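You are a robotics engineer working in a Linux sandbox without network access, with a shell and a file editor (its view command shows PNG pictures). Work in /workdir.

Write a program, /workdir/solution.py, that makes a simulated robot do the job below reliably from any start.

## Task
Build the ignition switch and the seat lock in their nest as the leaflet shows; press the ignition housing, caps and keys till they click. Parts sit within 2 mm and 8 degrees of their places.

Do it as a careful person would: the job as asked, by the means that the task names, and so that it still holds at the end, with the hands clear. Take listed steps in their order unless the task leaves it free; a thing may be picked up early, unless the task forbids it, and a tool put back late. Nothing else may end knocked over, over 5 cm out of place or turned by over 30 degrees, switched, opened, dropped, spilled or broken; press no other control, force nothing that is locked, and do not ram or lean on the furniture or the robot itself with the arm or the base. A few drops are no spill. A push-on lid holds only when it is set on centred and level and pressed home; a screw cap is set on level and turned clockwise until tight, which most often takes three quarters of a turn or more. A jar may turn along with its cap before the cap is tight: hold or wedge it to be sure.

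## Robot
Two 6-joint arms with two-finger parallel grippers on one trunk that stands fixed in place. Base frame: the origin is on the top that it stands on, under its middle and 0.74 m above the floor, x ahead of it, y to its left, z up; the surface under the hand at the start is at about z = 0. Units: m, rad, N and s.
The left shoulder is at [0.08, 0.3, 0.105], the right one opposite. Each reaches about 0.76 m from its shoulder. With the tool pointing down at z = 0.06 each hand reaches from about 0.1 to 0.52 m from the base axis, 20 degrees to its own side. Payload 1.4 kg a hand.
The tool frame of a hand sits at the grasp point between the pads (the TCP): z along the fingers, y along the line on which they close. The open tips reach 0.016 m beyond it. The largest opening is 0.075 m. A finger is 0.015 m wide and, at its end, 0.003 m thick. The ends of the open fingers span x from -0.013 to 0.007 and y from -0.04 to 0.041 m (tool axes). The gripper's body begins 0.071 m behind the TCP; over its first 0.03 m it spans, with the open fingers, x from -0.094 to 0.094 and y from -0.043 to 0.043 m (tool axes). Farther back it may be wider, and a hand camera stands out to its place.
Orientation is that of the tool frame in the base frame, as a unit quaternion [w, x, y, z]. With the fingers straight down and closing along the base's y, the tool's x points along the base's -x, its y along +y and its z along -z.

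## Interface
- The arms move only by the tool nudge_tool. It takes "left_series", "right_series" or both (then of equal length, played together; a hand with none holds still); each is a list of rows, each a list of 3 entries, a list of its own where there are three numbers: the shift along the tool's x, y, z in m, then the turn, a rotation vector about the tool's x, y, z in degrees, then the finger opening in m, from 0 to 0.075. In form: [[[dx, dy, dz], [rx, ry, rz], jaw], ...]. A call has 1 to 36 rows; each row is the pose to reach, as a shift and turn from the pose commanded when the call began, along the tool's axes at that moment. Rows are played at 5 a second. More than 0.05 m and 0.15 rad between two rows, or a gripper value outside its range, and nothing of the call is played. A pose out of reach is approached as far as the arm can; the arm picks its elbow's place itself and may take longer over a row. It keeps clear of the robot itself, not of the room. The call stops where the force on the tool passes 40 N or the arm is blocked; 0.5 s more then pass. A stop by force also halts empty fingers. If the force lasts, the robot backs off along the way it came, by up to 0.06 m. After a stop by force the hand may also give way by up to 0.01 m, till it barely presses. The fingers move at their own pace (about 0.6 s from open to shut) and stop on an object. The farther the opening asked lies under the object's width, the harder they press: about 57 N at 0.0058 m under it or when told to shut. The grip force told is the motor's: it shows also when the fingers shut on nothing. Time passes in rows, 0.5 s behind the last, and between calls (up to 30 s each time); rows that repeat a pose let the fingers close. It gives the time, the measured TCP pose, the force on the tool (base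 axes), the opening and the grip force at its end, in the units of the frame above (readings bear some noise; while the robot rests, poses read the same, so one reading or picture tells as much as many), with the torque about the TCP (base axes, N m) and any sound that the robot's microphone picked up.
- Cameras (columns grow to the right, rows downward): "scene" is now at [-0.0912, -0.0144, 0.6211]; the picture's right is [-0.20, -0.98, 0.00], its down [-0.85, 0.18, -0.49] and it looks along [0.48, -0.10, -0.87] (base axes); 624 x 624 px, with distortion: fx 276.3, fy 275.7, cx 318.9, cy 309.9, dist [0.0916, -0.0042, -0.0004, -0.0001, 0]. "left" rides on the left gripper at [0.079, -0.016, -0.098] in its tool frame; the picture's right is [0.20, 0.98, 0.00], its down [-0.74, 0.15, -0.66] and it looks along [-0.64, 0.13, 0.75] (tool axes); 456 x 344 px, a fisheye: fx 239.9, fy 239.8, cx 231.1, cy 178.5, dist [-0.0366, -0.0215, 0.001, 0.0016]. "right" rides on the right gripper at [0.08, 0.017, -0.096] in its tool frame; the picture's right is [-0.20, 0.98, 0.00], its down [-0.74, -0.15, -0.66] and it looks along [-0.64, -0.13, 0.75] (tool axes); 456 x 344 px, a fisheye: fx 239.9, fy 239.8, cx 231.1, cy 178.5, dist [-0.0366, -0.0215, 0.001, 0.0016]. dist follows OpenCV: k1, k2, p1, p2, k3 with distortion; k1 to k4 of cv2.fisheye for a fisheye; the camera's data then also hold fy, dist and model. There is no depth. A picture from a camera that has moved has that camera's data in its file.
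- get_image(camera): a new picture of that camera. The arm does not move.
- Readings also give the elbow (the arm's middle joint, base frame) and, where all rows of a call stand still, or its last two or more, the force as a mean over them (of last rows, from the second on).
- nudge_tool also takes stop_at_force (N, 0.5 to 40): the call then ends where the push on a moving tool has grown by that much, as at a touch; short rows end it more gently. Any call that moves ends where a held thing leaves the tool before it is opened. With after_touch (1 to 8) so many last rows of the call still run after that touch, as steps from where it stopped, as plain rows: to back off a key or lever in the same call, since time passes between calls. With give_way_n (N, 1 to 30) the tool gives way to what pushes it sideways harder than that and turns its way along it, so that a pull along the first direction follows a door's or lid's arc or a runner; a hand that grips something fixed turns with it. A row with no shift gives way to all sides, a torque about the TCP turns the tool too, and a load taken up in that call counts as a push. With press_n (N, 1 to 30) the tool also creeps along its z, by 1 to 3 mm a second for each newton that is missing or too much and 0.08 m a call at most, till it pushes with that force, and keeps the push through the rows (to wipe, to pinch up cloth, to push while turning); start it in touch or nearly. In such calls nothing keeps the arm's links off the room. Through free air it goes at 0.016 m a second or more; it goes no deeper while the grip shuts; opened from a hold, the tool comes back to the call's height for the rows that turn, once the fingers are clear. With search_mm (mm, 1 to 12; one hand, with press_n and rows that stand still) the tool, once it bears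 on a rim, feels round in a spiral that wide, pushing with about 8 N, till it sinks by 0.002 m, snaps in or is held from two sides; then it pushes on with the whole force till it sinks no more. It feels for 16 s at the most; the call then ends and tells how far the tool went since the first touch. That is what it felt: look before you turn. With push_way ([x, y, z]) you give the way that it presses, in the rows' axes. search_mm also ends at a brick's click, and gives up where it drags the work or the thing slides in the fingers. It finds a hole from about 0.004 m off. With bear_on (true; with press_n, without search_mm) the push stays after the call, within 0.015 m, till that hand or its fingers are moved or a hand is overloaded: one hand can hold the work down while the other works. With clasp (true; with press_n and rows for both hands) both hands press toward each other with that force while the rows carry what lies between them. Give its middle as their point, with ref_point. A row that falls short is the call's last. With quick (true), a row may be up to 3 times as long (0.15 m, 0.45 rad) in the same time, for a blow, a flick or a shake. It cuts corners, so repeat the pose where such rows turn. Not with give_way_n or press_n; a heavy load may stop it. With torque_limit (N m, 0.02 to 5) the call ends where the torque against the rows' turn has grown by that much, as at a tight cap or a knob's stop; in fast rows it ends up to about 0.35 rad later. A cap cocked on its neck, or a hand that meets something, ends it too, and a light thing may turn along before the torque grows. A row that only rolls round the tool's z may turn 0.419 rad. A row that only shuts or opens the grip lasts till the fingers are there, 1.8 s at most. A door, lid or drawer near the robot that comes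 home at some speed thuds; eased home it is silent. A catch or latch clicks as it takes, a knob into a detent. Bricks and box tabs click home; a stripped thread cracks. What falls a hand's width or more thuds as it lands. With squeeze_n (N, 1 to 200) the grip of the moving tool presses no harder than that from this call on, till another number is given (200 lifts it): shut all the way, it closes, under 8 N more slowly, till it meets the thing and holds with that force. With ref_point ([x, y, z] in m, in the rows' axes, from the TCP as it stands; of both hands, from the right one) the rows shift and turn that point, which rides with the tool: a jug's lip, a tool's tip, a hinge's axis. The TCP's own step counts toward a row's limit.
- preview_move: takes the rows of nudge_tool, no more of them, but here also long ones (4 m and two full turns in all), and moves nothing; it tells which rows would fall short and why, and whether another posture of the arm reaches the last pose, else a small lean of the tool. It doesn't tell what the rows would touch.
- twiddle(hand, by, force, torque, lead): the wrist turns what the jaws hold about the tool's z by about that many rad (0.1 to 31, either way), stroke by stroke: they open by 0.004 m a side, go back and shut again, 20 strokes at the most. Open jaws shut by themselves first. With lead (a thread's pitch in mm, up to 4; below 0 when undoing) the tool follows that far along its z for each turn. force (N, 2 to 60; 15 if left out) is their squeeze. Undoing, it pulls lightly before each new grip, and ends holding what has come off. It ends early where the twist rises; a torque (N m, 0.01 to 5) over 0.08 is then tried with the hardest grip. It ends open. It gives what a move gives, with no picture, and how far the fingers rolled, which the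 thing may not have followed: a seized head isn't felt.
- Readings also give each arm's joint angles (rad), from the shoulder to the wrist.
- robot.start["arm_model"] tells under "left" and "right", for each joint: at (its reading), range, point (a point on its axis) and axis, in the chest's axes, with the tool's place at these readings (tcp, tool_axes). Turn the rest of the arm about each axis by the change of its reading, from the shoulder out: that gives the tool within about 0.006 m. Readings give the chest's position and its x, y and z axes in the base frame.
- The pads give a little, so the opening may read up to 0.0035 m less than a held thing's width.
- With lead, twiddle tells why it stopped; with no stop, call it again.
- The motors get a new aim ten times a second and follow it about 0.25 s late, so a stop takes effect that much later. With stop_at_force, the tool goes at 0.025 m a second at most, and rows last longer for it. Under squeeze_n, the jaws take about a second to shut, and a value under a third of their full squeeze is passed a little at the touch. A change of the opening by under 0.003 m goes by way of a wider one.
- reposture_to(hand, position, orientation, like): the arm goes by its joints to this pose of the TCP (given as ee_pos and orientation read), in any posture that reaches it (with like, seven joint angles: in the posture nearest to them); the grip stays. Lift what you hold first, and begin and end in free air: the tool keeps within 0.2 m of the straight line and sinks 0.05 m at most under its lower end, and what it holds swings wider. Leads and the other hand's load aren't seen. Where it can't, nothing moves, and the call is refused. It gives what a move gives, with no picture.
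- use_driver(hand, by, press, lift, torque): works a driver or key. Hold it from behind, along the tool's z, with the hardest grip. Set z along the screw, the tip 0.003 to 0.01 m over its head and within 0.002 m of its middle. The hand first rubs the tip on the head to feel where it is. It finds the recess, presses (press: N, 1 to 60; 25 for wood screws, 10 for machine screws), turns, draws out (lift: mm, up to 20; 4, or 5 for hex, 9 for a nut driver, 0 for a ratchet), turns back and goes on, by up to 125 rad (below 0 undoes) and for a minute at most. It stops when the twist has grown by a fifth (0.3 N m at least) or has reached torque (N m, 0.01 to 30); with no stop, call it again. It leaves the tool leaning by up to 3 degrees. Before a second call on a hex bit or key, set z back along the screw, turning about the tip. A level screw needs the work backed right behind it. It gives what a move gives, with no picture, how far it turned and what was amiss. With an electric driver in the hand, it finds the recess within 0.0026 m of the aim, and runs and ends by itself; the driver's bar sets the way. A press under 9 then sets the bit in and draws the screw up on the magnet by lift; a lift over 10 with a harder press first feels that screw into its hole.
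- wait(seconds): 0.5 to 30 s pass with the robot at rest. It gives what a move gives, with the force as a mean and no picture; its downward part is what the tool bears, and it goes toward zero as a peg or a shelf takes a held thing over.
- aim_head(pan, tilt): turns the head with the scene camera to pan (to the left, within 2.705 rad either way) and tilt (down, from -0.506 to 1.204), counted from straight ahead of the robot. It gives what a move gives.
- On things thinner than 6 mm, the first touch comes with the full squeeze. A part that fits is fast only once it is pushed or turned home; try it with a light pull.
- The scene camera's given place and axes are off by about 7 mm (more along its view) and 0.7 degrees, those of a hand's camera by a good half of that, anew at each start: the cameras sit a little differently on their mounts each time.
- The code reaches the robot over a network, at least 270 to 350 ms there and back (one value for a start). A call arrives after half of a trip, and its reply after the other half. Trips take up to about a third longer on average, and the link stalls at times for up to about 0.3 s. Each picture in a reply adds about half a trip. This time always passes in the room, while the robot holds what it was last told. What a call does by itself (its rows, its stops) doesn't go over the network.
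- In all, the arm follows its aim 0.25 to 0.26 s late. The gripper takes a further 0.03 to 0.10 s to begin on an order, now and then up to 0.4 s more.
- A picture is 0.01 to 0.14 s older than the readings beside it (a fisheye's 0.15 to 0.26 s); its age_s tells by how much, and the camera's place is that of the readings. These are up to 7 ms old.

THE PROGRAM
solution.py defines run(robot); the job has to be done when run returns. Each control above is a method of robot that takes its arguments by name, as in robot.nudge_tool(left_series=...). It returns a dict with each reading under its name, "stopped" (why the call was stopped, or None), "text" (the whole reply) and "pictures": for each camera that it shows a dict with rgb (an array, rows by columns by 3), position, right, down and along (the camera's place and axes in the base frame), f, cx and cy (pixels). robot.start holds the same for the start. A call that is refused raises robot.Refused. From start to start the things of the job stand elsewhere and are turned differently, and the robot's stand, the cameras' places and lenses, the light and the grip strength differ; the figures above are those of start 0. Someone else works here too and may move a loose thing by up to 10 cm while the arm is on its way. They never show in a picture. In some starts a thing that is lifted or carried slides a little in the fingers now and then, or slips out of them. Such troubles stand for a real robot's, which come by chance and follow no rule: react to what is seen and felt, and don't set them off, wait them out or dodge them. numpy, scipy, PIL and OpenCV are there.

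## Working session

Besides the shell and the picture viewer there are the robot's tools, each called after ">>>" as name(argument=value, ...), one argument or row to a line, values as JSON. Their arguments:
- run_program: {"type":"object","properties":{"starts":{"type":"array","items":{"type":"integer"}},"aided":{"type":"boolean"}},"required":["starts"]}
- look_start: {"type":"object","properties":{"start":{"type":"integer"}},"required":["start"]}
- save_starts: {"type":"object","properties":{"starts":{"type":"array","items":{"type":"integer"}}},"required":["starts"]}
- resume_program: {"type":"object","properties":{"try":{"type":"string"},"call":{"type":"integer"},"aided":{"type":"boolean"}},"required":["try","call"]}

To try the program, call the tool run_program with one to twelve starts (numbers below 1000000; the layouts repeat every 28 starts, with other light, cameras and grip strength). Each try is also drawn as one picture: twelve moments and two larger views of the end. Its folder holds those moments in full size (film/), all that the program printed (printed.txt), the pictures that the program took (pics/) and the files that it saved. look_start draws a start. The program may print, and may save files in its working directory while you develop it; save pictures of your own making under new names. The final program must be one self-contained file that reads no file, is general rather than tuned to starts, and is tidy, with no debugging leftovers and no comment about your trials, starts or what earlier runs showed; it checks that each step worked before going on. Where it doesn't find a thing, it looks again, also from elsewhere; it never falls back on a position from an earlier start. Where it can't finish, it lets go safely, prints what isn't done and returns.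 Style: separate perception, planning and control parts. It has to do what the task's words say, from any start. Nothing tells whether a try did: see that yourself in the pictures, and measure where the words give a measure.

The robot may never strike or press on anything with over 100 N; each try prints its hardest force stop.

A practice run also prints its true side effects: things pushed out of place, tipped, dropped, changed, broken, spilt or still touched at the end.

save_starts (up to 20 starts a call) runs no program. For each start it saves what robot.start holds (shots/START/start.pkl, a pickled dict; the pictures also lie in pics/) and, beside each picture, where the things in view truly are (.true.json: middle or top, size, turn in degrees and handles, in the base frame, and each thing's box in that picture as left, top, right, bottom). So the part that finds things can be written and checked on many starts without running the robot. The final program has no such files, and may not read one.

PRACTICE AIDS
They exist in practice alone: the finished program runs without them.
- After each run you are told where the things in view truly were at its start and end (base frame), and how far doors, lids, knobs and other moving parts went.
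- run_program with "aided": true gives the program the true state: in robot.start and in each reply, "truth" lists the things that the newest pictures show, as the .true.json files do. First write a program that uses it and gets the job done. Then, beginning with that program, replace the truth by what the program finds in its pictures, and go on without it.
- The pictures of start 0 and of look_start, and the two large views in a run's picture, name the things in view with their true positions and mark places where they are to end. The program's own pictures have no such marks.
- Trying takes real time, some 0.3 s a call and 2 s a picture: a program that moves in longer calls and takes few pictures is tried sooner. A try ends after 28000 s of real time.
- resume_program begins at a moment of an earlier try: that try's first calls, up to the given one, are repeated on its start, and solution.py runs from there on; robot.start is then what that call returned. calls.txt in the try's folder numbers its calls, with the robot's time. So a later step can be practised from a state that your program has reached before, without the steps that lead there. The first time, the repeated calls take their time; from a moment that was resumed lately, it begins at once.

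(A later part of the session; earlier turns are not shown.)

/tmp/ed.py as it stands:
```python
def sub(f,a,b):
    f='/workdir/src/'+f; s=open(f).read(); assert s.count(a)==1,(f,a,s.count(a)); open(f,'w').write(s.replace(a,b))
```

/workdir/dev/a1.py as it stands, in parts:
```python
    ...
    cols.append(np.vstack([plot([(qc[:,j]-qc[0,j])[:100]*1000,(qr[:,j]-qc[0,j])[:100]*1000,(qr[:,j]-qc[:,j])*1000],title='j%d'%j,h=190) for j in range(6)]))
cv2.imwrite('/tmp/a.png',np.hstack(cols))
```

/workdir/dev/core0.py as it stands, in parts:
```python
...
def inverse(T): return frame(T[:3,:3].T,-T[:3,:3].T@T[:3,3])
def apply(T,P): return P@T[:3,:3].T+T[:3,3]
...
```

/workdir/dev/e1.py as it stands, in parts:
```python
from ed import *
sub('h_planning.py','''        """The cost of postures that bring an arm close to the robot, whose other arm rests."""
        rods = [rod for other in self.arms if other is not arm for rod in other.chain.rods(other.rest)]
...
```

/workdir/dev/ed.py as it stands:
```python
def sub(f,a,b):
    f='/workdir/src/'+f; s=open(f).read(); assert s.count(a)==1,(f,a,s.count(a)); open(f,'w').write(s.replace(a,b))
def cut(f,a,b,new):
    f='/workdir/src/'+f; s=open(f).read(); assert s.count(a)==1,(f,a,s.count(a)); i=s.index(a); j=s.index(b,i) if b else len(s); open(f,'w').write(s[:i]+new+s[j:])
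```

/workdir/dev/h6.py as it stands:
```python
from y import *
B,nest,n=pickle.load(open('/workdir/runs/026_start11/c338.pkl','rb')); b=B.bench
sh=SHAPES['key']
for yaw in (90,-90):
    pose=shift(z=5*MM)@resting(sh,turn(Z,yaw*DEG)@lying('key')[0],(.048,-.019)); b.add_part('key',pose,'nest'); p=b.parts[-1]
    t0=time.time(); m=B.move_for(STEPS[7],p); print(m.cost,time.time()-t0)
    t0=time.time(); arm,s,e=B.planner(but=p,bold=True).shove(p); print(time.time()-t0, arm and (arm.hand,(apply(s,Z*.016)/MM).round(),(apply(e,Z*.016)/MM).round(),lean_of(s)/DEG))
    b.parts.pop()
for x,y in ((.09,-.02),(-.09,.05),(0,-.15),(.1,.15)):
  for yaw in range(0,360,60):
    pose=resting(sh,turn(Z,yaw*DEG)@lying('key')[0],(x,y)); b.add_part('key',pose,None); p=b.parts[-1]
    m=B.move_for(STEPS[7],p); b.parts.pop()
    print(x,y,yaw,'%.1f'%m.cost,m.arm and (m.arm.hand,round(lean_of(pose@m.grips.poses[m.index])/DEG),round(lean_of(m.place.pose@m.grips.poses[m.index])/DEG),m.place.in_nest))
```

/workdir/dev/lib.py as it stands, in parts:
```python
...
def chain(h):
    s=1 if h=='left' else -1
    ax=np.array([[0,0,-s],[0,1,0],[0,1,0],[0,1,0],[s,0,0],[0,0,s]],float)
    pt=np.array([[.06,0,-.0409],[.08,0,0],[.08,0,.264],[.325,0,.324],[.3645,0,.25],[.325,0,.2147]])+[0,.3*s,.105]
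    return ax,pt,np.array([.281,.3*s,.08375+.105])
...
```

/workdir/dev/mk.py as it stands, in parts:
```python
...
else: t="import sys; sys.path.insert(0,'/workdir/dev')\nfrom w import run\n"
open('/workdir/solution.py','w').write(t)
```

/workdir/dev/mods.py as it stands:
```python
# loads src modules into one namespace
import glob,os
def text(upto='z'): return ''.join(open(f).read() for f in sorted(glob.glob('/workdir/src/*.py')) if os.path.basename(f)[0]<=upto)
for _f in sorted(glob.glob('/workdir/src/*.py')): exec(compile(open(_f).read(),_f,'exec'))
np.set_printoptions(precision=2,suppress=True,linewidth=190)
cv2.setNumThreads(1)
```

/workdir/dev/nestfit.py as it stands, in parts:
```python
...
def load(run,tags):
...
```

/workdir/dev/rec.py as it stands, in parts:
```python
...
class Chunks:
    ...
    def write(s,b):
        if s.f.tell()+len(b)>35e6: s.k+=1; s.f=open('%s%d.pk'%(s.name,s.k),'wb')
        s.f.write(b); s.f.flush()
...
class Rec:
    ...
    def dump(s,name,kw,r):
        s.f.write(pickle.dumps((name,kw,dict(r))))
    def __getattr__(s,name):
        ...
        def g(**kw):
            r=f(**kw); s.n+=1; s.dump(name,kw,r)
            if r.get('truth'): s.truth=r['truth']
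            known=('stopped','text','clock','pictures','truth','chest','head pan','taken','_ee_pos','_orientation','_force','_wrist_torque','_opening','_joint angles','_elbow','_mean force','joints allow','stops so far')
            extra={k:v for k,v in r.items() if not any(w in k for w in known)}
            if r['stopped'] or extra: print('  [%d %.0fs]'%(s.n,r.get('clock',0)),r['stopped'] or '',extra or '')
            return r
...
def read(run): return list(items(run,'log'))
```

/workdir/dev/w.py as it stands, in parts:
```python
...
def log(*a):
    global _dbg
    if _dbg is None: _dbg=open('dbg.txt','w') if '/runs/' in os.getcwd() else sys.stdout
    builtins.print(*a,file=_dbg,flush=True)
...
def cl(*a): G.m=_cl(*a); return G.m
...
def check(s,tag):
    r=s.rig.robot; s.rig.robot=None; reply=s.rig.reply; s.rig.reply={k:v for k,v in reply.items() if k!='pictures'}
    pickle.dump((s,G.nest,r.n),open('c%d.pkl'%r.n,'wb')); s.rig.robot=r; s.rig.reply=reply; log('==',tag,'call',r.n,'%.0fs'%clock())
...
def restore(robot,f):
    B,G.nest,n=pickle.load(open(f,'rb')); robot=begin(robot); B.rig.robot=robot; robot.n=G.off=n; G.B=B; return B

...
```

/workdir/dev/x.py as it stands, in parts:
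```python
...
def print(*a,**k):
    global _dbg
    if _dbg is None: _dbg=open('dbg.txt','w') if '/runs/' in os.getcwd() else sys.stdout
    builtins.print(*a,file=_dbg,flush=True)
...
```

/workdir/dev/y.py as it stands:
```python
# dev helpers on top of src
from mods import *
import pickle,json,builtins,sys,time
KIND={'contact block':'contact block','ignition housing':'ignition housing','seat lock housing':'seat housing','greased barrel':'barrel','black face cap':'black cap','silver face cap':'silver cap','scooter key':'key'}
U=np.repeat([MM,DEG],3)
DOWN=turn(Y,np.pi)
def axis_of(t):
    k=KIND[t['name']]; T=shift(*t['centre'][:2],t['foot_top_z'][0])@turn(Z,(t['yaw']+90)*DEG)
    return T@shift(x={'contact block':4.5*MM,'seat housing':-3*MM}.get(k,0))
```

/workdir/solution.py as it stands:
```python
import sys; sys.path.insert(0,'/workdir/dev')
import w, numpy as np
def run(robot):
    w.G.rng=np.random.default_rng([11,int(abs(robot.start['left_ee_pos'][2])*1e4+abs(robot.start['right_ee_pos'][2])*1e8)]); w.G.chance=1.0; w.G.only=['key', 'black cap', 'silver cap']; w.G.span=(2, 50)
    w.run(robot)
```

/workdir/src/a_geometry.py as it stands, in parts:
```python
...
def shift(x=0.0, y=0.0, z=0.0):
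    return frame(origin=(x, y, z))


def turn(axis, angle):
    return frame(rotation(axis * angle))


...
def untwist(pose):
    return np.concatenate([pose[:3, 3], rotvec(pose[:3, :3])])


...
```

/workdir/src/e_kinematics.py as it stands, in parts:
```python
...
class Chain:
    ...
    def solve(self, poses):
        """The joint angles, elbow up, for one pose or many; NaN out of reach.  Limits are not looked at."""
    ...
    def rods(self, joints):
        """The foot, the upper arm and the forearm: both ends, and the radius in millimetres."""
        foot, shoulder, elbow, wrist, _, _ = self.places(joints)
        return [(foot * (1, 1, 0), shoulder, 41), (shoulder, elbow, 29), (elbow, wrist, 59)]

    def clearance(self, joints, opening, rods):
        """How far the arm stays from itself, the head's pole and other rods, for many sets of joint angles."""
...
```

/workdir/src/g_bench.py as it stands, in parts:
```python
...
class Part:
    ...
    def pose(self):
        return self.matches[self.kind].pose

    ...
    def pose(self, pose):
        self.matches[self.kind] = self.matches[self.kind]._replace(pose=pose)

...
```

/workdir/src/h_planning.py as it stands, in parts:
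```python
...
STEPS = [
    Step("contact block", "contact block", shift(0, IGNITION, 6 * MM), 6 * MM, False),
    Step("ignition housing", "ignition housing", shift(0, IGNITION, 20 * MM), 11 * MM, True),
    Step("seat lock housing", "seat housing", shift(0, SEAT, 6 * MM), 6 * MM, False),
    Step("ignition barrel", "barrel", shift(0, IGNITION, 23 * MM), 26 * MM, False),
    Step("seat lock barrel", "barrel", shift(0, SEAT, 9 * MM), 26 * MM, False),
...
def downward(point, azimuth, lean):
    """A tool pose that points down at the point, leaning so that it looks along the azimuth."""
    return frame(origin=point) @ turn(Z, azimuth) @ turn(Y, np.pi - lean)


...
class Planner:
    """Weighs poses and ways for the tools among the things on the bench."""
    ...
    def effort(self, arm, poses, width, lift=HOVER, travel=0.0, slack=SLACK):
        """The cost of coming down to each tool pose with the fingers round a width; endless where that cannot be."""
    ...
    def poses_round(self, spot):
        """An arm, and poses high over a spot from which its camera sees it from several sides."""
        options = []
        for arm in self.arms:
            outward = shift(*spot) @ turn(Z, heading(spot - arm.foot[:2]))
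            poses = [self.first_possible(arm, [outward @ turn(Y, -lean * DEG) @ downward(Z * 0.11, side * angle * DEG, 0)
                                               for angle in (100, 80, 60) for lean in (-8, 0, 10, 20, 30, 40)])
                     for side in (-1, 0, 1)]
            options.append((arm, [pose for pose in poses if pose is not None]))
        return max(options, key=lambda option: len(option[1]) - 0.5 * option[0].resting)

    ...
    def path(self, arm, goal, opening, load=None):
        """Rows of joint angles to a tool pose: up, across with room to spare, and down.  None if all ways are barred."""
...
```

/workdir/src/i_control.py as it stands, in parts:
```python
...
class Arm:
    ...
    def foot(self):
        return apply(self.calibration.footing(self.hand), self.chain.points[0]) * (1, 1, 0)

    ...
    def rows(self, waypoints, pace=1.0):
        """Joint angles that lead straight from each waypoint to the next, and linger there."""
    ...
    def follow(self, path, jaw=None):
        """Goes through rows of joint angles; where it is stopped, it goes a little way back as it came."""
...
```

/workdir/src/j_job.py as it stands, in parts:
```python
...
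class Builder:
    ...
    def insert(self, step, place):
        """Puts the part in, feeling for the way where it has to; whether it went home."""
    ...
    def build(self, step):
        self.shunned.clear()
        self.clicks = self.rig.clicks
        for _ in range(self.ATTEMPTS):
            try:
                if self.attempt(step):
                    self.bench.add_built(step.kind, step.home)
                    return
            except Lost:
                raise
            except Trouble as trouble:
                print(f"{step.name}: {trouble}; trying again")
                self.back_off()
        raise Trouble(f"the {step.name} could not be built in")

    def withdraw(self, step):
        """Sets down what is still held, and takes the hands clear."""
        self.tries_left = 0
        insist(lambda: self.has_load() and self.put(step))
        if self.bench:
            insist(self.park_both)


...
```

```bash
cd /workdir/dev; cat > /tmp/e.py <<'E'
from ed import *
sub('h_planning.py','''                    for arm in self.arms:
                        cost = self.effort(arm, ends, 0, slack=0).max() + 0.5 * snags.sum() + hemmed
''','''                    for arm in self.arms:
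                        cost = self.effort(arm, ends, 0, slack=0).max() + hemmed + 0.3 * (snags.sum() - len(clear))
''')
E
python - < /tmp/e.py; OMP_NUM_THREADS=1 python h6.py 2>&1 | head -4
cat > resume.py <<'E'
import sys
run,n,step=sys.argv[1],int(sys.argv[2]),int(sys.argv[3]); extra=sys.argv[4] if len(sys.argv)>4 else 'pass'; last=sys.argv[5] if len(sys.argv)>5 else ''
open('/workdir/solution.py','w').write(f'''import sys; sys.path.insert(0,'/workdir/dev')
import w, numpy as np
def run(robot):
    B=w.restore(robot,'/workdir/runs/{run}/c{n}.pkl'); G=w.G; B.misgrips=0
    {extra}
    try:
        for step in w.STEPS[{step}:{last}]: B.build(step)
        w.check(B,'done'); B.withdraw(step)
    except w.Abort: print('ABORTED')
    except Exception as e: w.log(w.traceback.format_exc()); print('CRASH',repr(e)[:100])
''')
E
python resume.py 026_start11 338 7 "G.chance=1.0; G.drops={'ignition key':9}; G.span=(3,12); G.allow=700"
```

```text
inf 0.1701374053955078
0.4096081256866455 ('right', array([43., 14.,  7.]), array([ 55., -31.,   7.]), np.float64(7.016709298534876e-15))
inf 0.0797123908996582
0.34199047088623047 ('right', array([ 43., -52.,   7.]), array([55., -7.,  7.]), np.float64(7.016709298534876e-15))
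```

>>> resume_program(
  try="026_start11",
  call=338,
  aided=true,
)

```text
start 11: the program ran to its end; ended at 1354 s after 143 calls; force stops 0; side effects: none; picture: runs/027_start11/film.png
truly, at the start (base frame, m): contact block middle [0.177, 0.214, 0.01], turned 159.0 degrees; seat lock housing middle [0.194, 0.022, 0.015], turned 166.0 degrees; greased barrel middle [0.158, 0.098, 0.017], turned 159.0 degrees; greased barrel middle [0.434, -0.172, 0.017], turned -162.0 degrees; ignition housing middle [0.273, -0.204, 0.015], turned 179.0 degrees; black face cap middle [0.177, -0.075, 0.008], turned 92.0 degrees; silver face cap middle [0.133, -0.045, 0.008], turned 2.0 degrees; scooter key middle [0.333, -0.281, 0.031], turned -90.0 degrees; scooter key middle [0.333, -0.323, 0.031], turned -90.0 degrees; stock carton middle [0.65, 0.43, 0.045], turned -84.0 degrees; leaflet middle [0.569, 0.014, 0.133], turned -86.0 degrees; stock carton middle [0.66, -0.52, 0.045], turned -94.0 degrees
truly, at the end (base frame, m): contact block middle [0.293, -0.022, 0.02], turned -89.0 degrees; seat lock housing middle [0.301, -0.094, 0.021], turned -89.0 degrees; greased barrel middle [0.298, -0.013, 0.042], turned 88.0 degrees; ignition housing middle [0.298, -0.015, 0.038], turned -90.0 degrees; black face cap middle [0.248, -0.112, 0.014], turned 95.0 degrees; silver face cap middle [0.298, -0.094, 0.037], turned -6.0 degrees; scooter key middle [0.147, -0.152, 0.003], turned 0.0 degrees; scooter key middle [0.21, 0.093, 0.003], turned -109.0 degrees
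ABORTED
```

```bash
cd /workdir; grep -v 'sight\|candidate\|look at' runs/027_start11/dbg.txt | sed 's/examine/ex/; s/; trying again//; s/  */ /g' | cut -c1-150 | head -90
```

```text
== ignition key call 338 979s
 locate [ 49. -19.] [340, 342, 344]
!! ignition key: the key could not be gripped where it lay [348 1046s]
 ex #351 [ 70. -109.] d 106 key 0.74 {err [-0.9 -0.4 0.3] yaw -2 tilt 91/90}
 pinpoint #353 True 0.86 {err [-0.3 0. 0.1] yaw -0 tilt 0/0}
 grip right cost 0.4 lean 0 > 0 1054s
 pinpoint #357 True 0.81 {err [-0.2 0. 0.2] yaw -0 tilt 0/0}
 taken #360 open 5.4 0.9 [ 0.7 -0.3 -0.1 0.1 0.2 0.2] {err [ 0.3 0.5 -0.4] yaw 0 tilt 1/0}
 in hand #363 0.86 [-0.1 -0. 0.2 0. 0.2 0.1] {err [ 0.7 0.1 -1. ] yaw -1 tilt 1/1} T [ 0.6 -0.5 25.8]
 in hand #367 0.86 [-0.1 0.1 -0. -0.1 -0.2 -0.3] {err [ 0.6 0.7 -0.8] yaw 0 tilt 0/0} T [ 0.5 -0.9 25.9]
 aligned [-0.3 -0.4 30.9 -0.2 -0.1 0.1] 1076s
 [368 1095s] {'the right tool went since the first touch': [-0.0009, 0.0029, -0.0033]}
 inserted False [ 0.4 5.1 20.6 3.5 -3.4 -0.3] 1099s
!! ignition key: the ignition key does not go home [370 1099s]
 in hand #372 0.9 [ 0. -0.1 -0. 0. -0.3 0.2] {err [ 1.1 -0.2 -0.7] yaw -0 tilt 0/0} T [ 0.9 -0.1 26. ]
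 in hand #376 0.78 [ 0. -0. 0. 0. -0.1 -0.2] {err [ 1.1 -0.3 -1. ] yaw 0 tilt 0/0} T [ 0.8 0. 25.8]
 aligned [ 0.1 -0.4 30.7 -0.1 -0.1 0.5] 1107s
 [377 1126s] {'the right tool went since the first touch': [0.0, 0.0003, -0.0003]}
 inserted False [-3.7 -0.6 17.8 1.4 0.6 0.2] 1130s
!! ignition key: the ignition key does not go home [379 1130s]
 in hand #382 0.91 [ 0.2 -0. -0.3 0. 0.1 0.1] {err [-0.9 0.2 -4.2] yaw -0 tilt 47/48} T [-3. -1.2 23.4]
 in hand #386 0.9 [ 0. -0. 0. -0. -0.2 0.1] {err [-1. -0.4 -4.8] yaw 0 tilt 48/49} T [-3.9 -1.3 23.5]
 in hand #390 0.88 [-0. -0. 0.1 0. 0.4 -0.1] {err [-0.6 -0.2 -2.1] yaw -0 tilt 48/48} T [-1.7 -0.9 25.4]
 in hand #394 0.87 [ 0. 0. -0. 0. 0. 0.] {err [-0.9 0.5 -1.8] yaw -0 tilt 48/48} T [-1. -1.3 25. ]
 in hand #398 0.88 [ 0. 0. -0. 0. 0. 0.] {err [-0.7 0.5 -2.1] yaw -0 tilt 48/48} T [-1.3 -1.1 24.8]
 aligned [ 4.3 -0.2 1.8 0.2 0. 0.2] 1161s
 lowered True [-1.6 -0.3 -0.7 0. 0.2 -0.3]
 ex #403 [-100. 150.] d 105 key 0.73 {err [ 0.4 0.8 -0.8] yaw 14 tilt 90/90}
 ex #403 [-112. 202.] d 153 key 0.33 BLANK
 ex #406 [-88. 146.] d 28 key 0.62 {err [ 0.3 -0.2 -0.6] yaw 13 tilt 84/90}
 grip left cost 6.9 lean -24 > 60 1183s
 pinpoint #410 True 0.5 {err [-0.3 -0.1 0.1] yaw 12 tilt 86/90}
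 pinpoint #413 True 0.53 {err [-0.2 -0.1 1.2] yaw 13 tilt 85/90}
 [414 1195s] {'left hand out of reach, approached as far as the arm can': 'row 1 (row 1: joint 4 at its end (1 is at the shoulder); short by 0.003 m a
!! ignition key: the left arm fell short [415 1199s]
 ex #419 [ 72. -102.] d 54 key 0.50 {err [ 1.2 -0.8 0.1] yaw 0 tilt 92/90}
 grip right cost 12.9 lean -2 > 0 STOPOVER 1213s
 pinpoint #423 True 0.41 {err [ 0.7 -0.4 1.8] yaw -0 tilt 95/90}
 pinpoint #426 False 0.4 {err [ 0.7 -0.4 1.8] yaw -0 tilt 95/90}
!! ignition key: the key is no longer there [426 1223s]
 ex #429 [ 74. -102.] d 105 key 0.73 {err [ 0.4 -0.1 -0.3] yaw -0 tilt 90/90}
 ex #431 [ 73. -102.] d 92 key 0.64 {err [0.6 0.7 0.1] yaw 0 tilt 89/90}
 grip right cost 13.1 lean -1 > 0 STOPOVER 1235s
 pinpoint #434 True 0.48 {err [0.6 0.6 0.2] yaw 0 tilt 90/90}
 pinpoint #436 True 0.48 {err [-0.1 0.5 -0.5] yaw -0 tilt 90/90}
 taken #439 open 22.2 0.56 [ 0. 0.3 0.4 0.2 0. -0.2] {err [ 0.3 0.7 -0.7] yaw -81 tilt 90/90}
 in hand #442 0.61 [-0.5 -0.1 0.2 -0. -0.2 0. ] {err [ 1. -0.4 -0.9] yaw 76 tilt 90/90} T [-13.1 0.2 14. ]
 in hand #446 0.56 [ 0.1 0.1 -0.1 0.1 0.1 -0. ] {err [ 0.8 0.7 -1.2] yaw 52 tilt 90/91} T [-13.2 -0.7 13.7]
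 in hand #450 0.56 [-0. 0. 0. 0. 0.1 0. ] {err [ 0.5 0.8 -1.5] yaw 35 tilt 90/91} T [-13.5 -0.9 13.5]
 aligned [ 0.7 -1.7 -0.5 -0.1 0.2 0.1] 1263s
 lowered True [ 0. 0.2 0.2 -0. 0. 0.2]
 ex #455 [-150. -100.] d 106 key 0.67 {err [ 0.6 0. -0.1] yaw 0 tilt 89/90}
 ex #457 [-150. -100.] d 13 key 0.66 {err [ 1. 0.7 -0.6] yaw 0 tilt 88/90}
 ex #457 [-170. -188.] d 80 key 0.15 BLANK
 ex #457 [-142. -18.] d 92 key 0.08 BLANK
 grip right cost 7.0 lean -28 > 60 1279s
 [459 1283s] {'right hand out of reach, approached as far as the arm can': "row 4 (row 4: the arm would meet the robot's body; short by 0.005 m and 0.
!! ignition key: the right arm fell short [460 1285s]
 ex #465 [-150. -99.] d 8 key 0.69 {err [ 1. -0.3 -0.6] yaw 0 tilt 87/90}
 grip left cost 8.4 lean -27 > 60 1304s
 [467 1307s] {'left hand out of reach, approached as far as the arm can': "row 3 (row 3: the arm would meet the robot's body; short by 0.017 m and 0.0
!! ignition key: the left arm fell short [468 1308s]
 [471 1326s] {'right hand out of reach, approached as far as the arm can': "row 36 (row 36: the arm would meet the robot's body; short by 0.006 m and 
!! ignition key: the right arm fell short [472 1328s]
 ex #477 [-150. -100.] d 30 key 0.66 {err [ 0.2 -0.6 -1. ] yaw -0 tilt 88/90}
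 grip left cost 12.0 lean -18 > 70 1348s
 [480 1353s] {'left hand out of reach, approached as far as the arm can': "row 5 (row 5: the arm would meet the robot's body; short by 0.003 m and 0.0
 [481 1354s] {'left hand out of reach, approached as far as the arm can': "row 1 (row 1: the arm would meet the robot's body; short by 0.005 m and 0.0
!! ignition key: the left arm fell short [481 1354s]
== abort call 481 1354s
```

```bash
cd /workdir/dev; cat > pv.py <<'E'
# pv.py run off n.. : pictures of calls side by side
from y import *
import rec
L=rec.read(sys.argv[1]); off=int(sys.argv[2]); ims=[]
for n in map(int,sys.argv[3:]):
    p=next(iter(L[n-off][2]['pictures'].values())); im=np.array(p['rgb'],np.uint8)
    im=cv2.resize(im,(456,456))[60:322] if im.shape[0]>400 else im[:262]
    im=np.ascontiguousarray(im); cv2.putText(im,str(n),(5,20),0,.6,(255,0,0),2); ims.append(im)
while len(ims)%3: ims.append(ims[0]*0)
cv2.imwrite('/tmp/a.png',np.vstack([np.hstack(ims[i:i+3]) for i in range(0,len(ims),3)])[...,::-1])
E
python pv.py 027_start11 338 340 342 351 363 367 372; python - <<'E'
import rec,numpy as np
L=rec.read('027_start11'); last=None
for i,(n,k,r) in enumerate(L[:45]):
    t=[(x['name'][:9],x['centre'],x['tilt']) for x in r.get('truth') or [] if x['name'] in('black face cap','ignition housing')]
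    if t and t!=last: print(338+i,t); last=t
    if 344<338+i<350: print(338+i,n,r['right_ee_pos'],r['right_force'],r.get('heard'))
E
```

```text
338 [('ignition ', [0.298, -0.016, 0.038], 16), ('black fac', [0.248, -0.112, 0.014], 89)]
345 nudge_tool [0.3493, -0.0773, 0.0653] [0.0, 0.7, 0.3] None
346 nudge_tool [0.3501, -0.0804, 0.02] [0.1, -0.1, 0.7] None
347 nudge_tool [0.361, -0.1252, 0.0188] [1.7, 1.9, -0.1] None
348 nudge_tool [0.3611, -0.1263, 0.0636] [-0.2, -0.5, -0.2] None
349 nudge_tool [0.3594, -0.1271, 0.1079] [-0.4, 0.9, -2.9] None
368 [('ignition ', [0.298, -0.015, 0.037], 21), ('black fac', [0.248, -0.112, 0.014], 89)]
371 [('ignition ', [0.298, -0.015, 0.038], 21), ('black fac', [0.248, -0.112, 0.014], 89)]
374 [('ignition ', [0.298, -0.015, 0.038], 20), ('black fac', [0.248, -0.112, 0.014], 89)]
377 [('ignition ', [0.298, -0.015, 0.037], 20), ('black fac', [0.248, -0.112, 0.014], 89)]
380 [('ignition ', [0.298, -0.015, 0.038], 20), ('black fac', [0.248, -0.112, 0.014], 89)]
```

View /tmp/a.png

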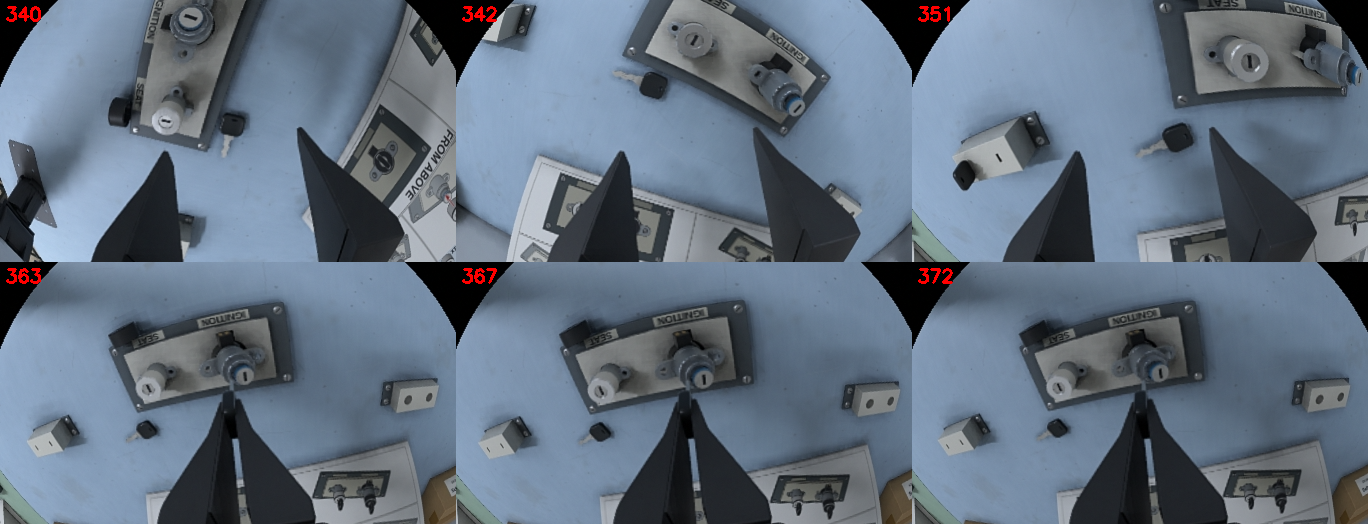

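```bash
cd /workdir/dev; sed -n 1,150p ../src/e_kinematics.py | grep -v '^\s*$'; grep 'out of reach' ../runs/027_start11/dbg.txt | cut -c1-330
```

```text
# ======================================================================== perception: the arms' true poses
def read_pose(reply, hand):
    w, x, y, z = reply[f"{hand}_orientation"]
    return frame(Rotation.from_quat([x, y, z, w]).as_matrix(), reply[f"{hand}_ee_pos"])
class Chain:
    """An arm's kinematics as the robot reckons them, in the base frame."""
    # Rough masses of the links (kg), each taken to lie midway to the next joint.
    MASSES = np.array([0.1, 1.4, 1.0, 0.45, 0.4, 0.8])
    # What the robot keeps apart, in millimetres.  Balls on the left hand: middle, radius, and share in the opening.
    BALLS = np.array([(5, 24, 12, 12, 0.5), (5, -24, 12, 12, -0.5), (-8, 29, -56, 28, 0.5), (-8, -29, -56, 28, -0.5),
                      (-77, 45, -64, 29, 0), (-77, -45, -64, 29, 0), (-46, 0, -110, 43, 0), (-41, -24, -207, 34, 0),
                      (87, -19, -108, 22, 0), (62, -6, -125, 24, 0)])
    POLE = [(np.array([29, 0, 0]) * MM, np.array([0, 0, 81]) * MM, 26),
            (np.array([0, 0, 81]) * MM, np.array([-182, 0, 624]) * MM, 14)]
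    def __init__(self, start, hand):
        model = start["arm_model"][hand]
        chest = frame(np.array(start["chest axes"]).T, start["chest position"])
        self.hand = hand
        self.real = [i for i, axis in enumerate(model["axis"]) if any(axis)]
        self.rest = np.array(model["at"])[self.real]
        self.low, self.high = np.array(model["range"])[self.real].T
        self.axes = unit(np.array(model["axis"])[self.real]) @ chest[:3, :3].T
        self.points = apply(chest, np.array(model["point"])[self.real])
        self.screws = [np.pad(skew(axis) @ shift(*-point)[:3], ((0, 1), (0, 0))) for axis, point in zip(self.axes, self.points)]
        self.tool = chest @ frame(rotation(rotvec(np.array(model["tool_axes"]).T)), model["tcp"])
    def forward(self, joints):
        """The tool's pose, and the joints' places and axes."""
        axes, origin = np.eye(3), np.zeros(3)
        places, directions = np.empty((6, 3)), np.empty((6, 3))
        for i, (axis, point, angle) in enumerate(zip(self.axes, self.points, joints - self.rest)):
            places[i], directions[i] = axes @ point + origin, axes @ axis
            axes = axes @ rotation(axis * angle)
            origin = places[i] - axes @ point
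        return frame(axes, origin) @ self.tool, places, directions
    def motions(self, joints):
        """How each link has moved from rest, for one set of joint angles or many."""
        motion = np.eye(4)
        for screw, angle in zip(self.screws, (joints - self.rest).T[..., None, None]):
            motion = motion @ (np.eye(4) + np.sin(angle) * screw + (1 - np.cos(angle)) * screw @ screw)
            yield motion
    def pose(self, joints):
        return list(self.motions(joints))[-1] @ self.tool
    def places(self, joints):
        return [motion[..., :3, :] @ np.append(point, 1) for motion, point in zip(self.motions(joints), self.points)]
    def jacobian(self, joints):
        """The tool's pose, and its speed and spin for each joint."""
        pose, places, directions = self.forward(joints)
        return pose, np.vstack([np.cross(directions, pose[:3, 3] - places).T, directions.T])
    def solve(self, poses):
        """The joint angles, elbow up, for one pose or many; NaN out of reach.  Limits are not looked at."""
        swivel, pitch, _, _, sideways, roll = self.axes
        foot, shoulder, elbow, wrist, pivot, hand = self.points
        centre = hand + roll * (roll @ (pivot - hand))
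        motion = poses @ inverse(self.tool)
        goal, goal_roll, goal_side = (motion[..., :3, :3] @ v for v in (centre, roll, sideways))
        goal = goal + motion[..., :3, 3] - foot
        first = angle_about(swivel, centre - foot, goal)
        goal, goal_roll, goal_side = (rotated(v, swivel, -first) for v in (goal, goal_roll, goal_side))
        total = angle_about(pitch, np.cross(pitch, roll), np.cross(pitch, goal_roll))
        span = goal + foot - shoulder - rotated(centre - wrist, pitch, total)
        upper, lower = elbow - shoulder, wrist - elbow
        a, b = np.linalg.norm(upper), np.linalg.norm(lower)
        cosine = ((span ** 2).sum(-1) - a * a - b * b) / (2 * a * b)
        third = np.arccos(np.where(np.abs(cosine) <= 1, cosine, np.nan)) - angle_about(pitch, upper, lower)
        second = angle_about(pitch, upper + rotated(lower, pitch, third), span)
        fifth = angle_about(sideways, roll, rotated(goal_roll, pitch, -total))
        sixth = angle_about(roll, sideways, rotated(rotated(goal_side, pitch, -total), sideways, -fifth))
        middle = (self.low + self.high) / 2
        return middle + wrap(self.rest + np.stack([first, second, third, total - second - third, fifth, sixth], -1) - middle)
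    def read(self, reply):
        """The joint angles, sharpened by the finer reading of the tool's place."""
        joints = np.array(reply[f"{self.hand}_joint angles"])[self.real]
        pose, jacobian = self.jacobian(joints)
        lever = jacobian[:3]
        miss = np.array(reply[f"{self.hand}_ee_pos"]) - pose[:3, 3]
        return joints + lever.T @ np.linalg.solve(lever @ lever.T + 0.06 * np.eye(3), miss)
    def rods(self, joints):
        """The foot, the upper arm and the forearm: both ends, and the radius in millimetres."""
        foot, shoulder, elbow, wrist, _, _ = self.places(joints)
        return [(foot * (1, 1, 0), shoulder, 41), (shoulder, elbow, 29), (elbow, wrist, 59)]
    def clearance(self, joints, opening, rods):
        """How far the arm stays from itself, the head's pole and other rods, for many sets of joint angles."""
        _, _, elbow, wrist, pivot, hand = self.places(joints)
        middles = (self.BALLS[:, :3] * MM + np.outer(self.BALLS[:, 4], Y) * opening) * (1, np.sign(self.points[0, 1]), 1)
        middles = np.insert(middles, 3, 1, axis=1) @ np.swapaxes(self.pose(joints)[:, :3], 1, 2)
        forearm = np.linspace(wrist, elbow, 6)[1:4]
        middles = np.concatenate([np.swapaxes(middles, 0, 1), [hand, pivot, wrist], forearm])
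        radii = np.append(self.BALLS[:, 3], (30, 60, 30, 34, 34, 34))[:, None] * MM
        gaps = [segment_gap(middles[:count], a, b) - radii[:count] - radius * MM
                for group, count in ((self.rods(joints)[:2], -len(forearm)), (self.POLE + rods, None))
                for a, b, radius in group]
        return np.concatenate(gaps).min(0)
    def hulls(self, joints, margin):
        """Convex pieces that enclose the arm and its open hand, with a margin in millimetres."""
        pose, (foot, shoulder, elbow, wrist, _, hand), _ = self.forward(joints)
        links = ((foot, shoulder, 45), (shoulder, elbow, 40), (elbow, wrist, 70), (wrist, hand, 45))
        parts = hulls_of([Body(SHAPES["gripper"], pose), Body(finger_shape(WIDE_OPEN), pose)])
        return [grown([a, b], (radius + margin) * MM) for a, b, radius in links] + [grown(hull, margin * MM) for hull in parts]
    def load(self, joints):
        """The torque of the arm's own weight on each joint."""
        pose, places, directions = self.forward(joints)
        middles = (places + np.vstack([places[1:], pose[:3, 3]])) / 2
        borne = np.triu(np.ones((6, 6))) * self.MASSES
        levers = borne @ middles - borne.sum(1)[:, None] * places
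        return -9.81 * (directions[:, 0] * levers[:, 1] - directions[:, 1] * levers[:, 0])
# Joint readings, and the side (-1 to 1) on which each joint's play was last taken up.
Stance = namedtuple("Stance", "hand joints sides")
Sighting = namedtuple("Sighting", "stance load landmark seen weight")
class Calibration:
    """Learns from the hand cameras where the tools truly are in the world.
    The unknowns are the robot's pose in the world, each arm's errors, and the poses of
    the things sighted on the table.  All sightings are adjusted together.
    """
    # name: (expected values, their spreads)
    ARM_ERRORS = {
        "foot": (np.zeros(6), np.repeat([3 * MM, 0.009], 3)),
        "offset": (np.zeros(6), np.array([0.012, 0.012, 0.012, 0.04, 0.04, 0.04])),
        "sag": (np.array([0, 0, 0, 7, 7, 0]) * 1e-3, np.array([1, 1, 1, 4, 4, 1]) * 1e-3),
        "play": (np.array([-2.3, -0.2, 0, -0.35, -1, -0.7]) * 1e-3, np.array([1, 0.3, 0.3, 1, 1, 1]) * 1e-3),
        "gain": (np.zeros(6), np.full(6, 0.006)),
        "mount": (np.zeros(6), np.repeat([4 * MM, 0.004], 3)),
    }
    STAND_SPREAD = np.array([20 * MM, 20 * MM, 6 * MM, 0.006, 0.006, 0.02])
    JITTER = np.repeat([0.2 * MM, 0.001], 3)     # what the model leaves unexplained in a tool's pose
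    MID_JOINTS = np.array([0.8, 0.5, 1.3, 1.2, 1.57, 0])
  [414 1195s]  {'left hand out of reach, approached as far as the arm can': 'row 1 (row 1: joint 4 at its end (1 is at the shoulder); short by 0.003 m and 0.017 rad)'}
  [459 1283s]  {'right hand out of reach, approached as far as the arm can': "row 4 (row 4: the arm would meet the robot's body; short by 0.005 m and 0.017 rad)"}
  [467 1307s]  {'left hand out of reach, approached as far as the arm can': "row 3 (row 3: the arm would meet the robot's body; short by 0.017 m and 0.035 rad)"}
  [471 1326s]  {'right hand out of reach, approached as far as the arm can': "row 36 (row 36: the arm would meet the robot's body; short by 0.006 m and 0.0 rad)"}
  [480 1353s]  {'left hand out of reach, approached as far as the arm can': "row 5 (row 5: the arm would meet the robot's body; short by 0.003 m and 0.0 rad)"}
  [481 1354s]  {'left hand out of reach, approached as far as the arm can': "row 1 (row 1: the arm would meet the robot's body; short by 0.005 m and 0.035 rad)"}
```

```bash
cd /workdir/dev; cat > h7.py <<'E'
from y import *
import rec
L=rec.read('027_start11'); B,nest,n=pickle.load(open('/workdir/runs/027_start11/c481.pkl','rb'))
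np.set_printoptions(precision=3,suppress=True,linewidth=160)
for a in B.rig.arms: print(a.hand,a.chain.low,a.chain.high,a.chain.points[:2].ravel())
for n in (409,412,414,459,467,471,480,481):
    name,kw,r=L[n-338]; hand='left' if 'left_series' in kw else 'right'; a=[x for x in B.rig.arms if x.hand==hand][0]; o=[x for x in B.rig.arms if x.hand!=hand][0]
    q=a.chain.read(r); P=a.chain.pose(q); op=r[hand+'_opening']
    print(n,hand,q,'tcp',P[:3,3],'z',P[:3,2],'x',P[:3,0],'clear %.1f'%(a.chain.clearance(q[None],op,o.chain.rods(o.chain.read(r)))[0]/MM),'op %.3f'%op)
E
python h7.py
```

```text
left [-2.583 -1.536  0.035 -1.536  0.035 -2.059] [3.019 2.059 3.054 1.536 3.107 2.059] [0.06  0.3   0.064 0.08  0.3   0.105]
right [-2.583 -1.536  0.035 -1.536  0.035 -2.059] [3.019 2.059 3.054 1.536 3.107 2.059] [ 0.06  -0.3    0.064  0.08  -0.3    0.105]
409 left [ 1.175  0.539  1.662  1.317  1.775 -0.482] tcp [0.212 0.074 0.034] z [ 0.048  0.411 -0.911] x [0.114 0.903 0.413] clear 85.7 op 0.034
412 left [ 1.108  0.677  1.485  1.496  1.625 -0.651] tcp [0.214 0.071 0.034] z [-0.172  0.466 -0.868] x [0.24  0.875 0.422] clear 96.4 op 0.034
414 left [ 1.092  0.702  1.45   1.525  1.588 -0.689] tcp [0.215 0.069 0.033] z [-0.219  0.461 -0.86 ] x [0.261 0.877 0.403] clear 100.0 op 0.034
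459 right [ 1.983 -0.316  2.602  0.924  2.061 -1.178] tcp [ 0.112 -0.134  0.041] z [ 0.456  0.133 -0.88 ] x [0.888 0.004 0.46 ] clear 33.1 op 0.034
467 left [ 1.671  0.801  1.189  1.222  2.033 -1.48 ] tcp [ 0.129 -0.149  0.041] z [ 0.45   0.018 -0.893] x [ 0.893 -0.03   0.449] clear 40.2 op 0.034
471 right [ 2.065 -0.194  2.505  1.161  2.136 -1.056] tcp [ 0.116 -0.148  0.067] z [ 0.602  0.012 -0.799] x [0.796 0.072 0.601] clear 19.9 op 0.040
480 left [ 1.628  0.712  1.286  1.103  1.897 -1.536] tcp [ 0.129 -0.152  0.041] z [ 0.318 -0.056 -0.947] x [ 0.948 -0.007  0.318] clear 42.3 op 0.034
481 left [ 1.628  0.712  1.286  1.103  1.897 -1.536] tcp [ 0.129 -0.152  0.041] z [ 0.318 -0.056 -0.947] x [ 0.948 -0.007  0.319] clear 42.3 op 0.034
```

```bash
cd /workdir/dev; grep -l preview *.py; ls -t pr*.py k*.py | head -8; cat ../runs/022_start19/solution.py | head -40; grep -n -A14 'def mounting' ../src/*.py | cut -d- -f3- ; ls ../runs/022_start19 ../runs/013_start0 ../runs/016_start19
```

```text
pr1.py
pr3.py
pr4.py
pr5.py
pr5.py
pr4.py
k8.py
k16.py
pr3.py
k15.py
k14.py
k13.py
import sys; sys.path.insert(0,'/workdir/dev')
from pr5 import run
../src/e_kinematics.py:259:def mounting(calibration, margin=0):
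    """Convex pieces that enclose the head's pole and the arms' feet, with a margin in millimetres."""
    solids = [Cone(None, 0, 35, 54 + margin), block(None, 0, 95, 38, 38)]
    for chain in calibration.chains.values():
        x, y, _ = chain.points[0] / MM
        solids += [block(None, 0, 12, 38 + margin, 102 + margin, x, y), Cone(None, 0, 150, 48 + margin, x=x, y=y)]
    pole = grown([(0, 0, 0.08), (-0.15, 0, 0.55)], (22 + 2 * margin) * MM)
    return [apply(calibration.stand, hull) for hull in [pole] + [solid.corners for solid in solids]]
../runs/013_start0:
calls.txt
film.png
printed.txt
probe.pk
solution.py

../runs/016_start19:
calls.txt
film.png
printed.txt
pv.pkl
solution.py

../runs/022_start19:
calls.txt
film.png
log.pk
printed.txt
probe.pkl
snap.pk
solution.py
```

```bash
cd /workdir/dev; cat pr4.py | cut -c1-260; cat k16.py | cut -c1-260 | head -40
```

```text
from y import *
import mods
def segd(P,a,b):
    t=np.clip((P-a)@(b-a)/((b-a)@(b-a)),0,1); return np.linalg.norm(P-a-t[:,None]*(b-a),axis=1).min()
def gaps(c,o,oq,q):
    T,pl,_=c.forward(q); H=apply(T,c.HAND); op=o.forward(oq)[1]; F=np.vstack([np.linspace(pl[2],pl[3],8),np.linspace(pl[1],pl[2],6)]); Z0=np.zeros(3)
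    pole=lambda P:min(segd(P,Z0,Z*.105),segd(P,Z*.08,np.array([-.15,0,.55])))
    return np.array([min(segd(H,pl[0]*(1,1,0),pl[1]),segd(H,pl[1],pl[2])),pole(H),pole(F)-.03,min(segd(H,op[0]*(1,1,0),op[1]),segd(H,op[1],op[2]))-.02])
def run(robot):
    rig=Rig(robot); rng=np.random.default_rng(int(abs(robot.start['left_ee_pos'][2])*1e4+abs(robot.start['right_ee_pos'][2])*1e7))
    for arm in rig.arms:
        s=1 if arm.hand=='left' else -1
        q=arm.chain.solve(shift(*arm.foot[:2])@turn(Z,s*30*DEG)@downward((.21,0,.12),0,0)); arm.follow(arm.rows([arm.stance.joints,q]))
    out=[]; t0=time.time(); home=[a.stance.joints for a in rig.arms]
    for k,arm in enumerate(rig.arms):
        c=arm.chain; other=rig.arms[1-k]; o,oq=other.chain,other.stance.joints; s=1-2*k
        q=c.solve(shift(*arm.foot[:2])@turn(Z,-s*45*DEG)@downward((.27,0,.12),0,0)); arm.follow(arm.rows([arm.stance.joints,q])); q0=arm.stance.joints
        ok=lambda q:np.isfinite(q).all() and (q>c.low+.03).all() and (q<c.high-.03).all() and q[2]>.35
        n=0
        while n<300 and time.time()-t0<300*(k+1):
            kind=rng.choice([0,0,0,0,1,1,2,3,3]); mid=[arm.foot,np.zeros(3),np.array([-.05,-s*.15,0]),other.foot][kind]
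            while True:
                a=rng.uniform(0,7); r=rng.uniform(.04,.2); p=mid+(r*np.cos(a),r*np.sin(a),rng.uniform(.015,.15))
                deep=c.solve(downward(p,rng.uniform(0,7),rng.uniform(-45,45)*DEG))
                if not ok(deep) or p[0]<-.1: continue
                g=gaps(c,o,oq,deep)
                if g.min()>.03 or g.argmin()!=kind: continue
                for _ in range(20):
                    safe=deep+rng.normal(0,1,6)*(.25,.25,.35,.2,.15,.3)
                    if ok(safe) and c.pose(safe)[2,3]>.01 and gaps(c,o,oq,safe).min()>.09: break
                else: continue
                Q=np.vstack([np.linspace(q0,safe,9)[1:],np.linspace(safe,deep,29)[1:]])
                if min(gaps(c,o,oq,q).min() for q in Q[:8])>.07: break
            steps=[untwist(inverse(arm.commanded)@T) for T in c.pose(Q)]
            try: r=robot.preview_move(**{arm.hand+'_series':[[list(st[:3]),list(st[3:]/DEG),.03] for st in steps]})
            except robot.Refused as e: print(e); continue
            out.append((arm.hand,kind,Q,oq,{k:v for k,v in r.items() if k!='pictures'})); n+=1
        arm.follow(arm.rows([arm.stance.joints,home[k]]))
    pickle.dump((out,{a.hand:a.chain for a in rig.arms}),open('probe.pkl','wb')); print(len(out),time.time()-t0); print(out[0][-1]['text'][:600])
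from y import *
import re,sc
from scipy.optimize import minimize
out=pickle.load(open('../runs/016_start19/pv.pkl','rb')); ch=Chain(sc.start(19),'left')
txt=[o[2]['text'] for o in out]; bad=np.array(['body' in t for t in txt]); J=np.array([o[1] for o in out]); T=np.array([o[0] for o in out])
short=np.array([float(re.search(r'short by ([\d.]+)',t)[1]) if b else 0 for t,b in zip(txt,bad)])
print(ch.points.round(3)); print(short[-8:])
F=[ch.forward(j)[1] for j in J]; sh=np.array([f[1] for f in F]); el=np.array([f[2] for f in F]); ft=ch.points[0]*(1,1,0)
def seg(p,a,b): u=b-a; t=np.clip(((p-a)*u).sum(-1)/(u*u).sum(-1),0,1); return np.linalg.norm(p-a-t[...,None]*u,axis=-1)
pts={'tip':(0,0,16),'tipL':(0,17,10),'tipR':(0,-17,10),'tcp':(0,0,0),'cam':(79,-16,-98),'camT':(94,0,-75),'body':(0,0,-80),'railL':(-20,60,-80),'railR':(-20,-60,-80),'mid':(0,0,-40)}
feat={}
for n,p in pts.items():
    w=T[:,:3,:3]@(np.array(p)*MM)+T[:,:3,3]
    feat[n+'-col']=seg(w,ft[None],ft[None]+(0,0,.105)); feat[n+'-up']=seg(w,sh,el)
left=np.ones(len(bad),bool)
for it in range(5):
    best=max(((bad&left&(v<np.sort(v[~bad])[0])).sum(),k) for k,v in feat.items()); k=best[1]; thr=np.sort(feat[k][~bad])[0]; left&=feat[k]>=thr
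    print(k,'thr %.1f'%(thr/MM),best[0],'left bad',(bad&left).sum(),'last8',(feat[k][-8:]/MM).round())
tip=T[:,:3,:3]@(0,0,.016)+T[:,:3,3]; r=np.linalg.norm((tip-ft)[:,:2],axis=1); cl=ch.clearance(J)
for i in np.argsort(r):
    if r[i]<.084 and tip[i,2]<.05 and (cl[i]>.028 or not bad[i]): print('BAD' if bad[i] else 'ok ','r %.0f z %.0f cl %.0f'%(r[i]/MM,tip[i,2]/MM,cl[i]/MM),'short %.0f'%(short[i]/MM),J[i].round(2),'tipx %.0f'%(np.arcsin(T[i][2,1])/DEG),'lean %.0f'%(np.arccos(-T[
```

```bash
cd /workdir/dev; cat > pr6.py <<'E'
from y import *
def run(robot):
    rig=Rig(robot); rng=np.random.default_rng(5)
    for arm in rig.arms:
        s=1 if arm.hand=='left' else -1
        q=arm.chain.solve(shift(*arm.foot[:2])@turn(Z,s*40*DEG)@downward((.21,0,.12),0,0)); arm.follow(arm.rows([arm.stance.joints,q]))
    out=[]; t0=time.time(); home=[a.stance.joints for a in rig.arms]
    seeds={'right':[[1.983,-0.316,2.602,0.924,2.061,-1.178],[2.065,-0.194,2.505,1.161,2.136,-1.056]],'left':[[1.671,0.801,1.189,1.222,2.033,-1.48],[1.628,0.712,1.286,1.103,1.897,-1.536]]}
    for k,arm in enumerate(rig.arms):
        c=arm.chain; other=rig.arms[1-k]; oq=other.stance.joints; rods=other.chain.rods(oq); s=1-2*k
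        q=c.solve(shift(*arm.foot[:2])@turn(Z,-s*45*DEG)@downward((.27,0,.12),0,0)); arm.follow(arm.rows([arm.stance.joints,q])); q0=arm.stance.joints
        ok=lambda q:np.isfinite(q).all() and (q>c.low+.03).all() and (q<c.high-.03).all() and q[2]>.35
        n=0
        while n<300 and time.time()-t0<200*(k+1):
            if n<60: deep=np.array(seeds[arm.hand][n%2])+rng.normal(0,1,6)*(.06,.08,.08,.15,.15,.4)
            else:
                p=np.array([rng.uniform(0,.22),rng.uniform(-.25,.25),rng.uniform(.012,.12)])
                deep=c.solve(downward(p,rng.uniform(0,7),rng.uniform(-50,70)*DEG))
            if not ok(deep): continue
            if apply(c.pose(deep),Planner.BODY)[:,2].min()<.004: continue
            Q=np.linspace(q0,deep,31)[1:]; cl=c.clearance(Q,.034,rods)
            if cl.min()<.005 or cl[-1]>.07: continue
            steps=[untwist(inverse(arm.commanded)@T) for T in c.pose(Q)]
            try: r=robot.preview_move(**{arm.hand+'_series':[[list(st[:3]),list(st[3:]/DEG),.034] for st in steps]})
            except robot.Refused as e: print(e); continue
            out.append((arm.hand,n,Q,oq,r['text'])); n+=1
        arm.follow(arm.rows([arm.stance.joints,home[k]]))
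    pickle.dump((out,{a.hand:a.chain for a in rig.arms}),open('probe.pkl','wb')); print(len(out),time.time()-t0,sum('body' in o[-1] for o in out)); print([o[-1] for o in out if 'body' in o[-1]][0][:500])
E
printf "import sys; sys.path.insert(0,'/workdir/dev')\nfrom pr6 import run\n" > ../solution.py
```

```text
(no output)
```

>>> run_program(
  starts=[11],
  aided=true,
)

```text
start 11: the program ran to its end; ended at 209 s after 606 calls; force stops 0; side effects: none; picture: runs/028_start11/film.png
truly, at the start (base frame, m): contact block middle [0.177, 0.214, 0.01], turned 159.0 degrees; seat lock housing middle [0.194, 0.022, 0.015], turned 166.0 degrees; greased barrel middle [0.158, 0.098, 0.017], turned 159.0 degrees; greased barrel middle [0.434, -0.172, 0.017], turned -162.0 degrees; ignition housing middle [0.273, -0.204, 0.015], turned 179.0 degrees; black face cap middle [0.177, -0.075, 0.008], turned 92.0 degrees; silver face cap middle [0.133, -0.045, 0.008], turned 2.0 degrees; scooter key middle [0.333, -0.281, 0.031], turned -90.0 degrees; scooter key middle [0.333, -0.323, 0.031], turned -90.0 degrees; stock carton middle [0.65, 0.43, 0.045], turned -84.0 degrees; leaflet middle [0.569, 0.014, 0.133], turned -86.0 degrees; stock carton middle [0.66, -0.52, 0.045], turned -94.0 degrees
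truly, at the end (base frame, m): contact block middle [0.177, 0.214, 0.01], turned 159.0 degrees; seat lock housing middle [0.194, 0.022, 0.015], turned 166.0 degrees; greased barrel middle [0.158, 0.098, 0.017], turned 159.0 degrees; greased barrel middle [0.434, -0.172, 0.017], turned -162.0 degrees; ignition housing middle [0.273, -0.204, 0.015], turned 179.0 degrees; black face cap middle [0.177, -0.075, 0.008], turned 92.0 degrees; silver face cap middle [0.133, -0.045, 0.008], turned 2.0 degrees; scooter key middle [0.333, -0.281, 0.031], turned -90.0 degrees; scooter key middle [0.333, -0.323, 0.031], turned -90.0 degrees; stock carton middle [0.65, 0.43, 0.045], turned -84.0 degrees
600 110.49083399772644 90
left hand would fall short: row 28, 29, 30 (row 28: the arm would meet the robot's body; short by 0.01 m and 0.052 rad; no clear posture reaches the last pose from here)
```

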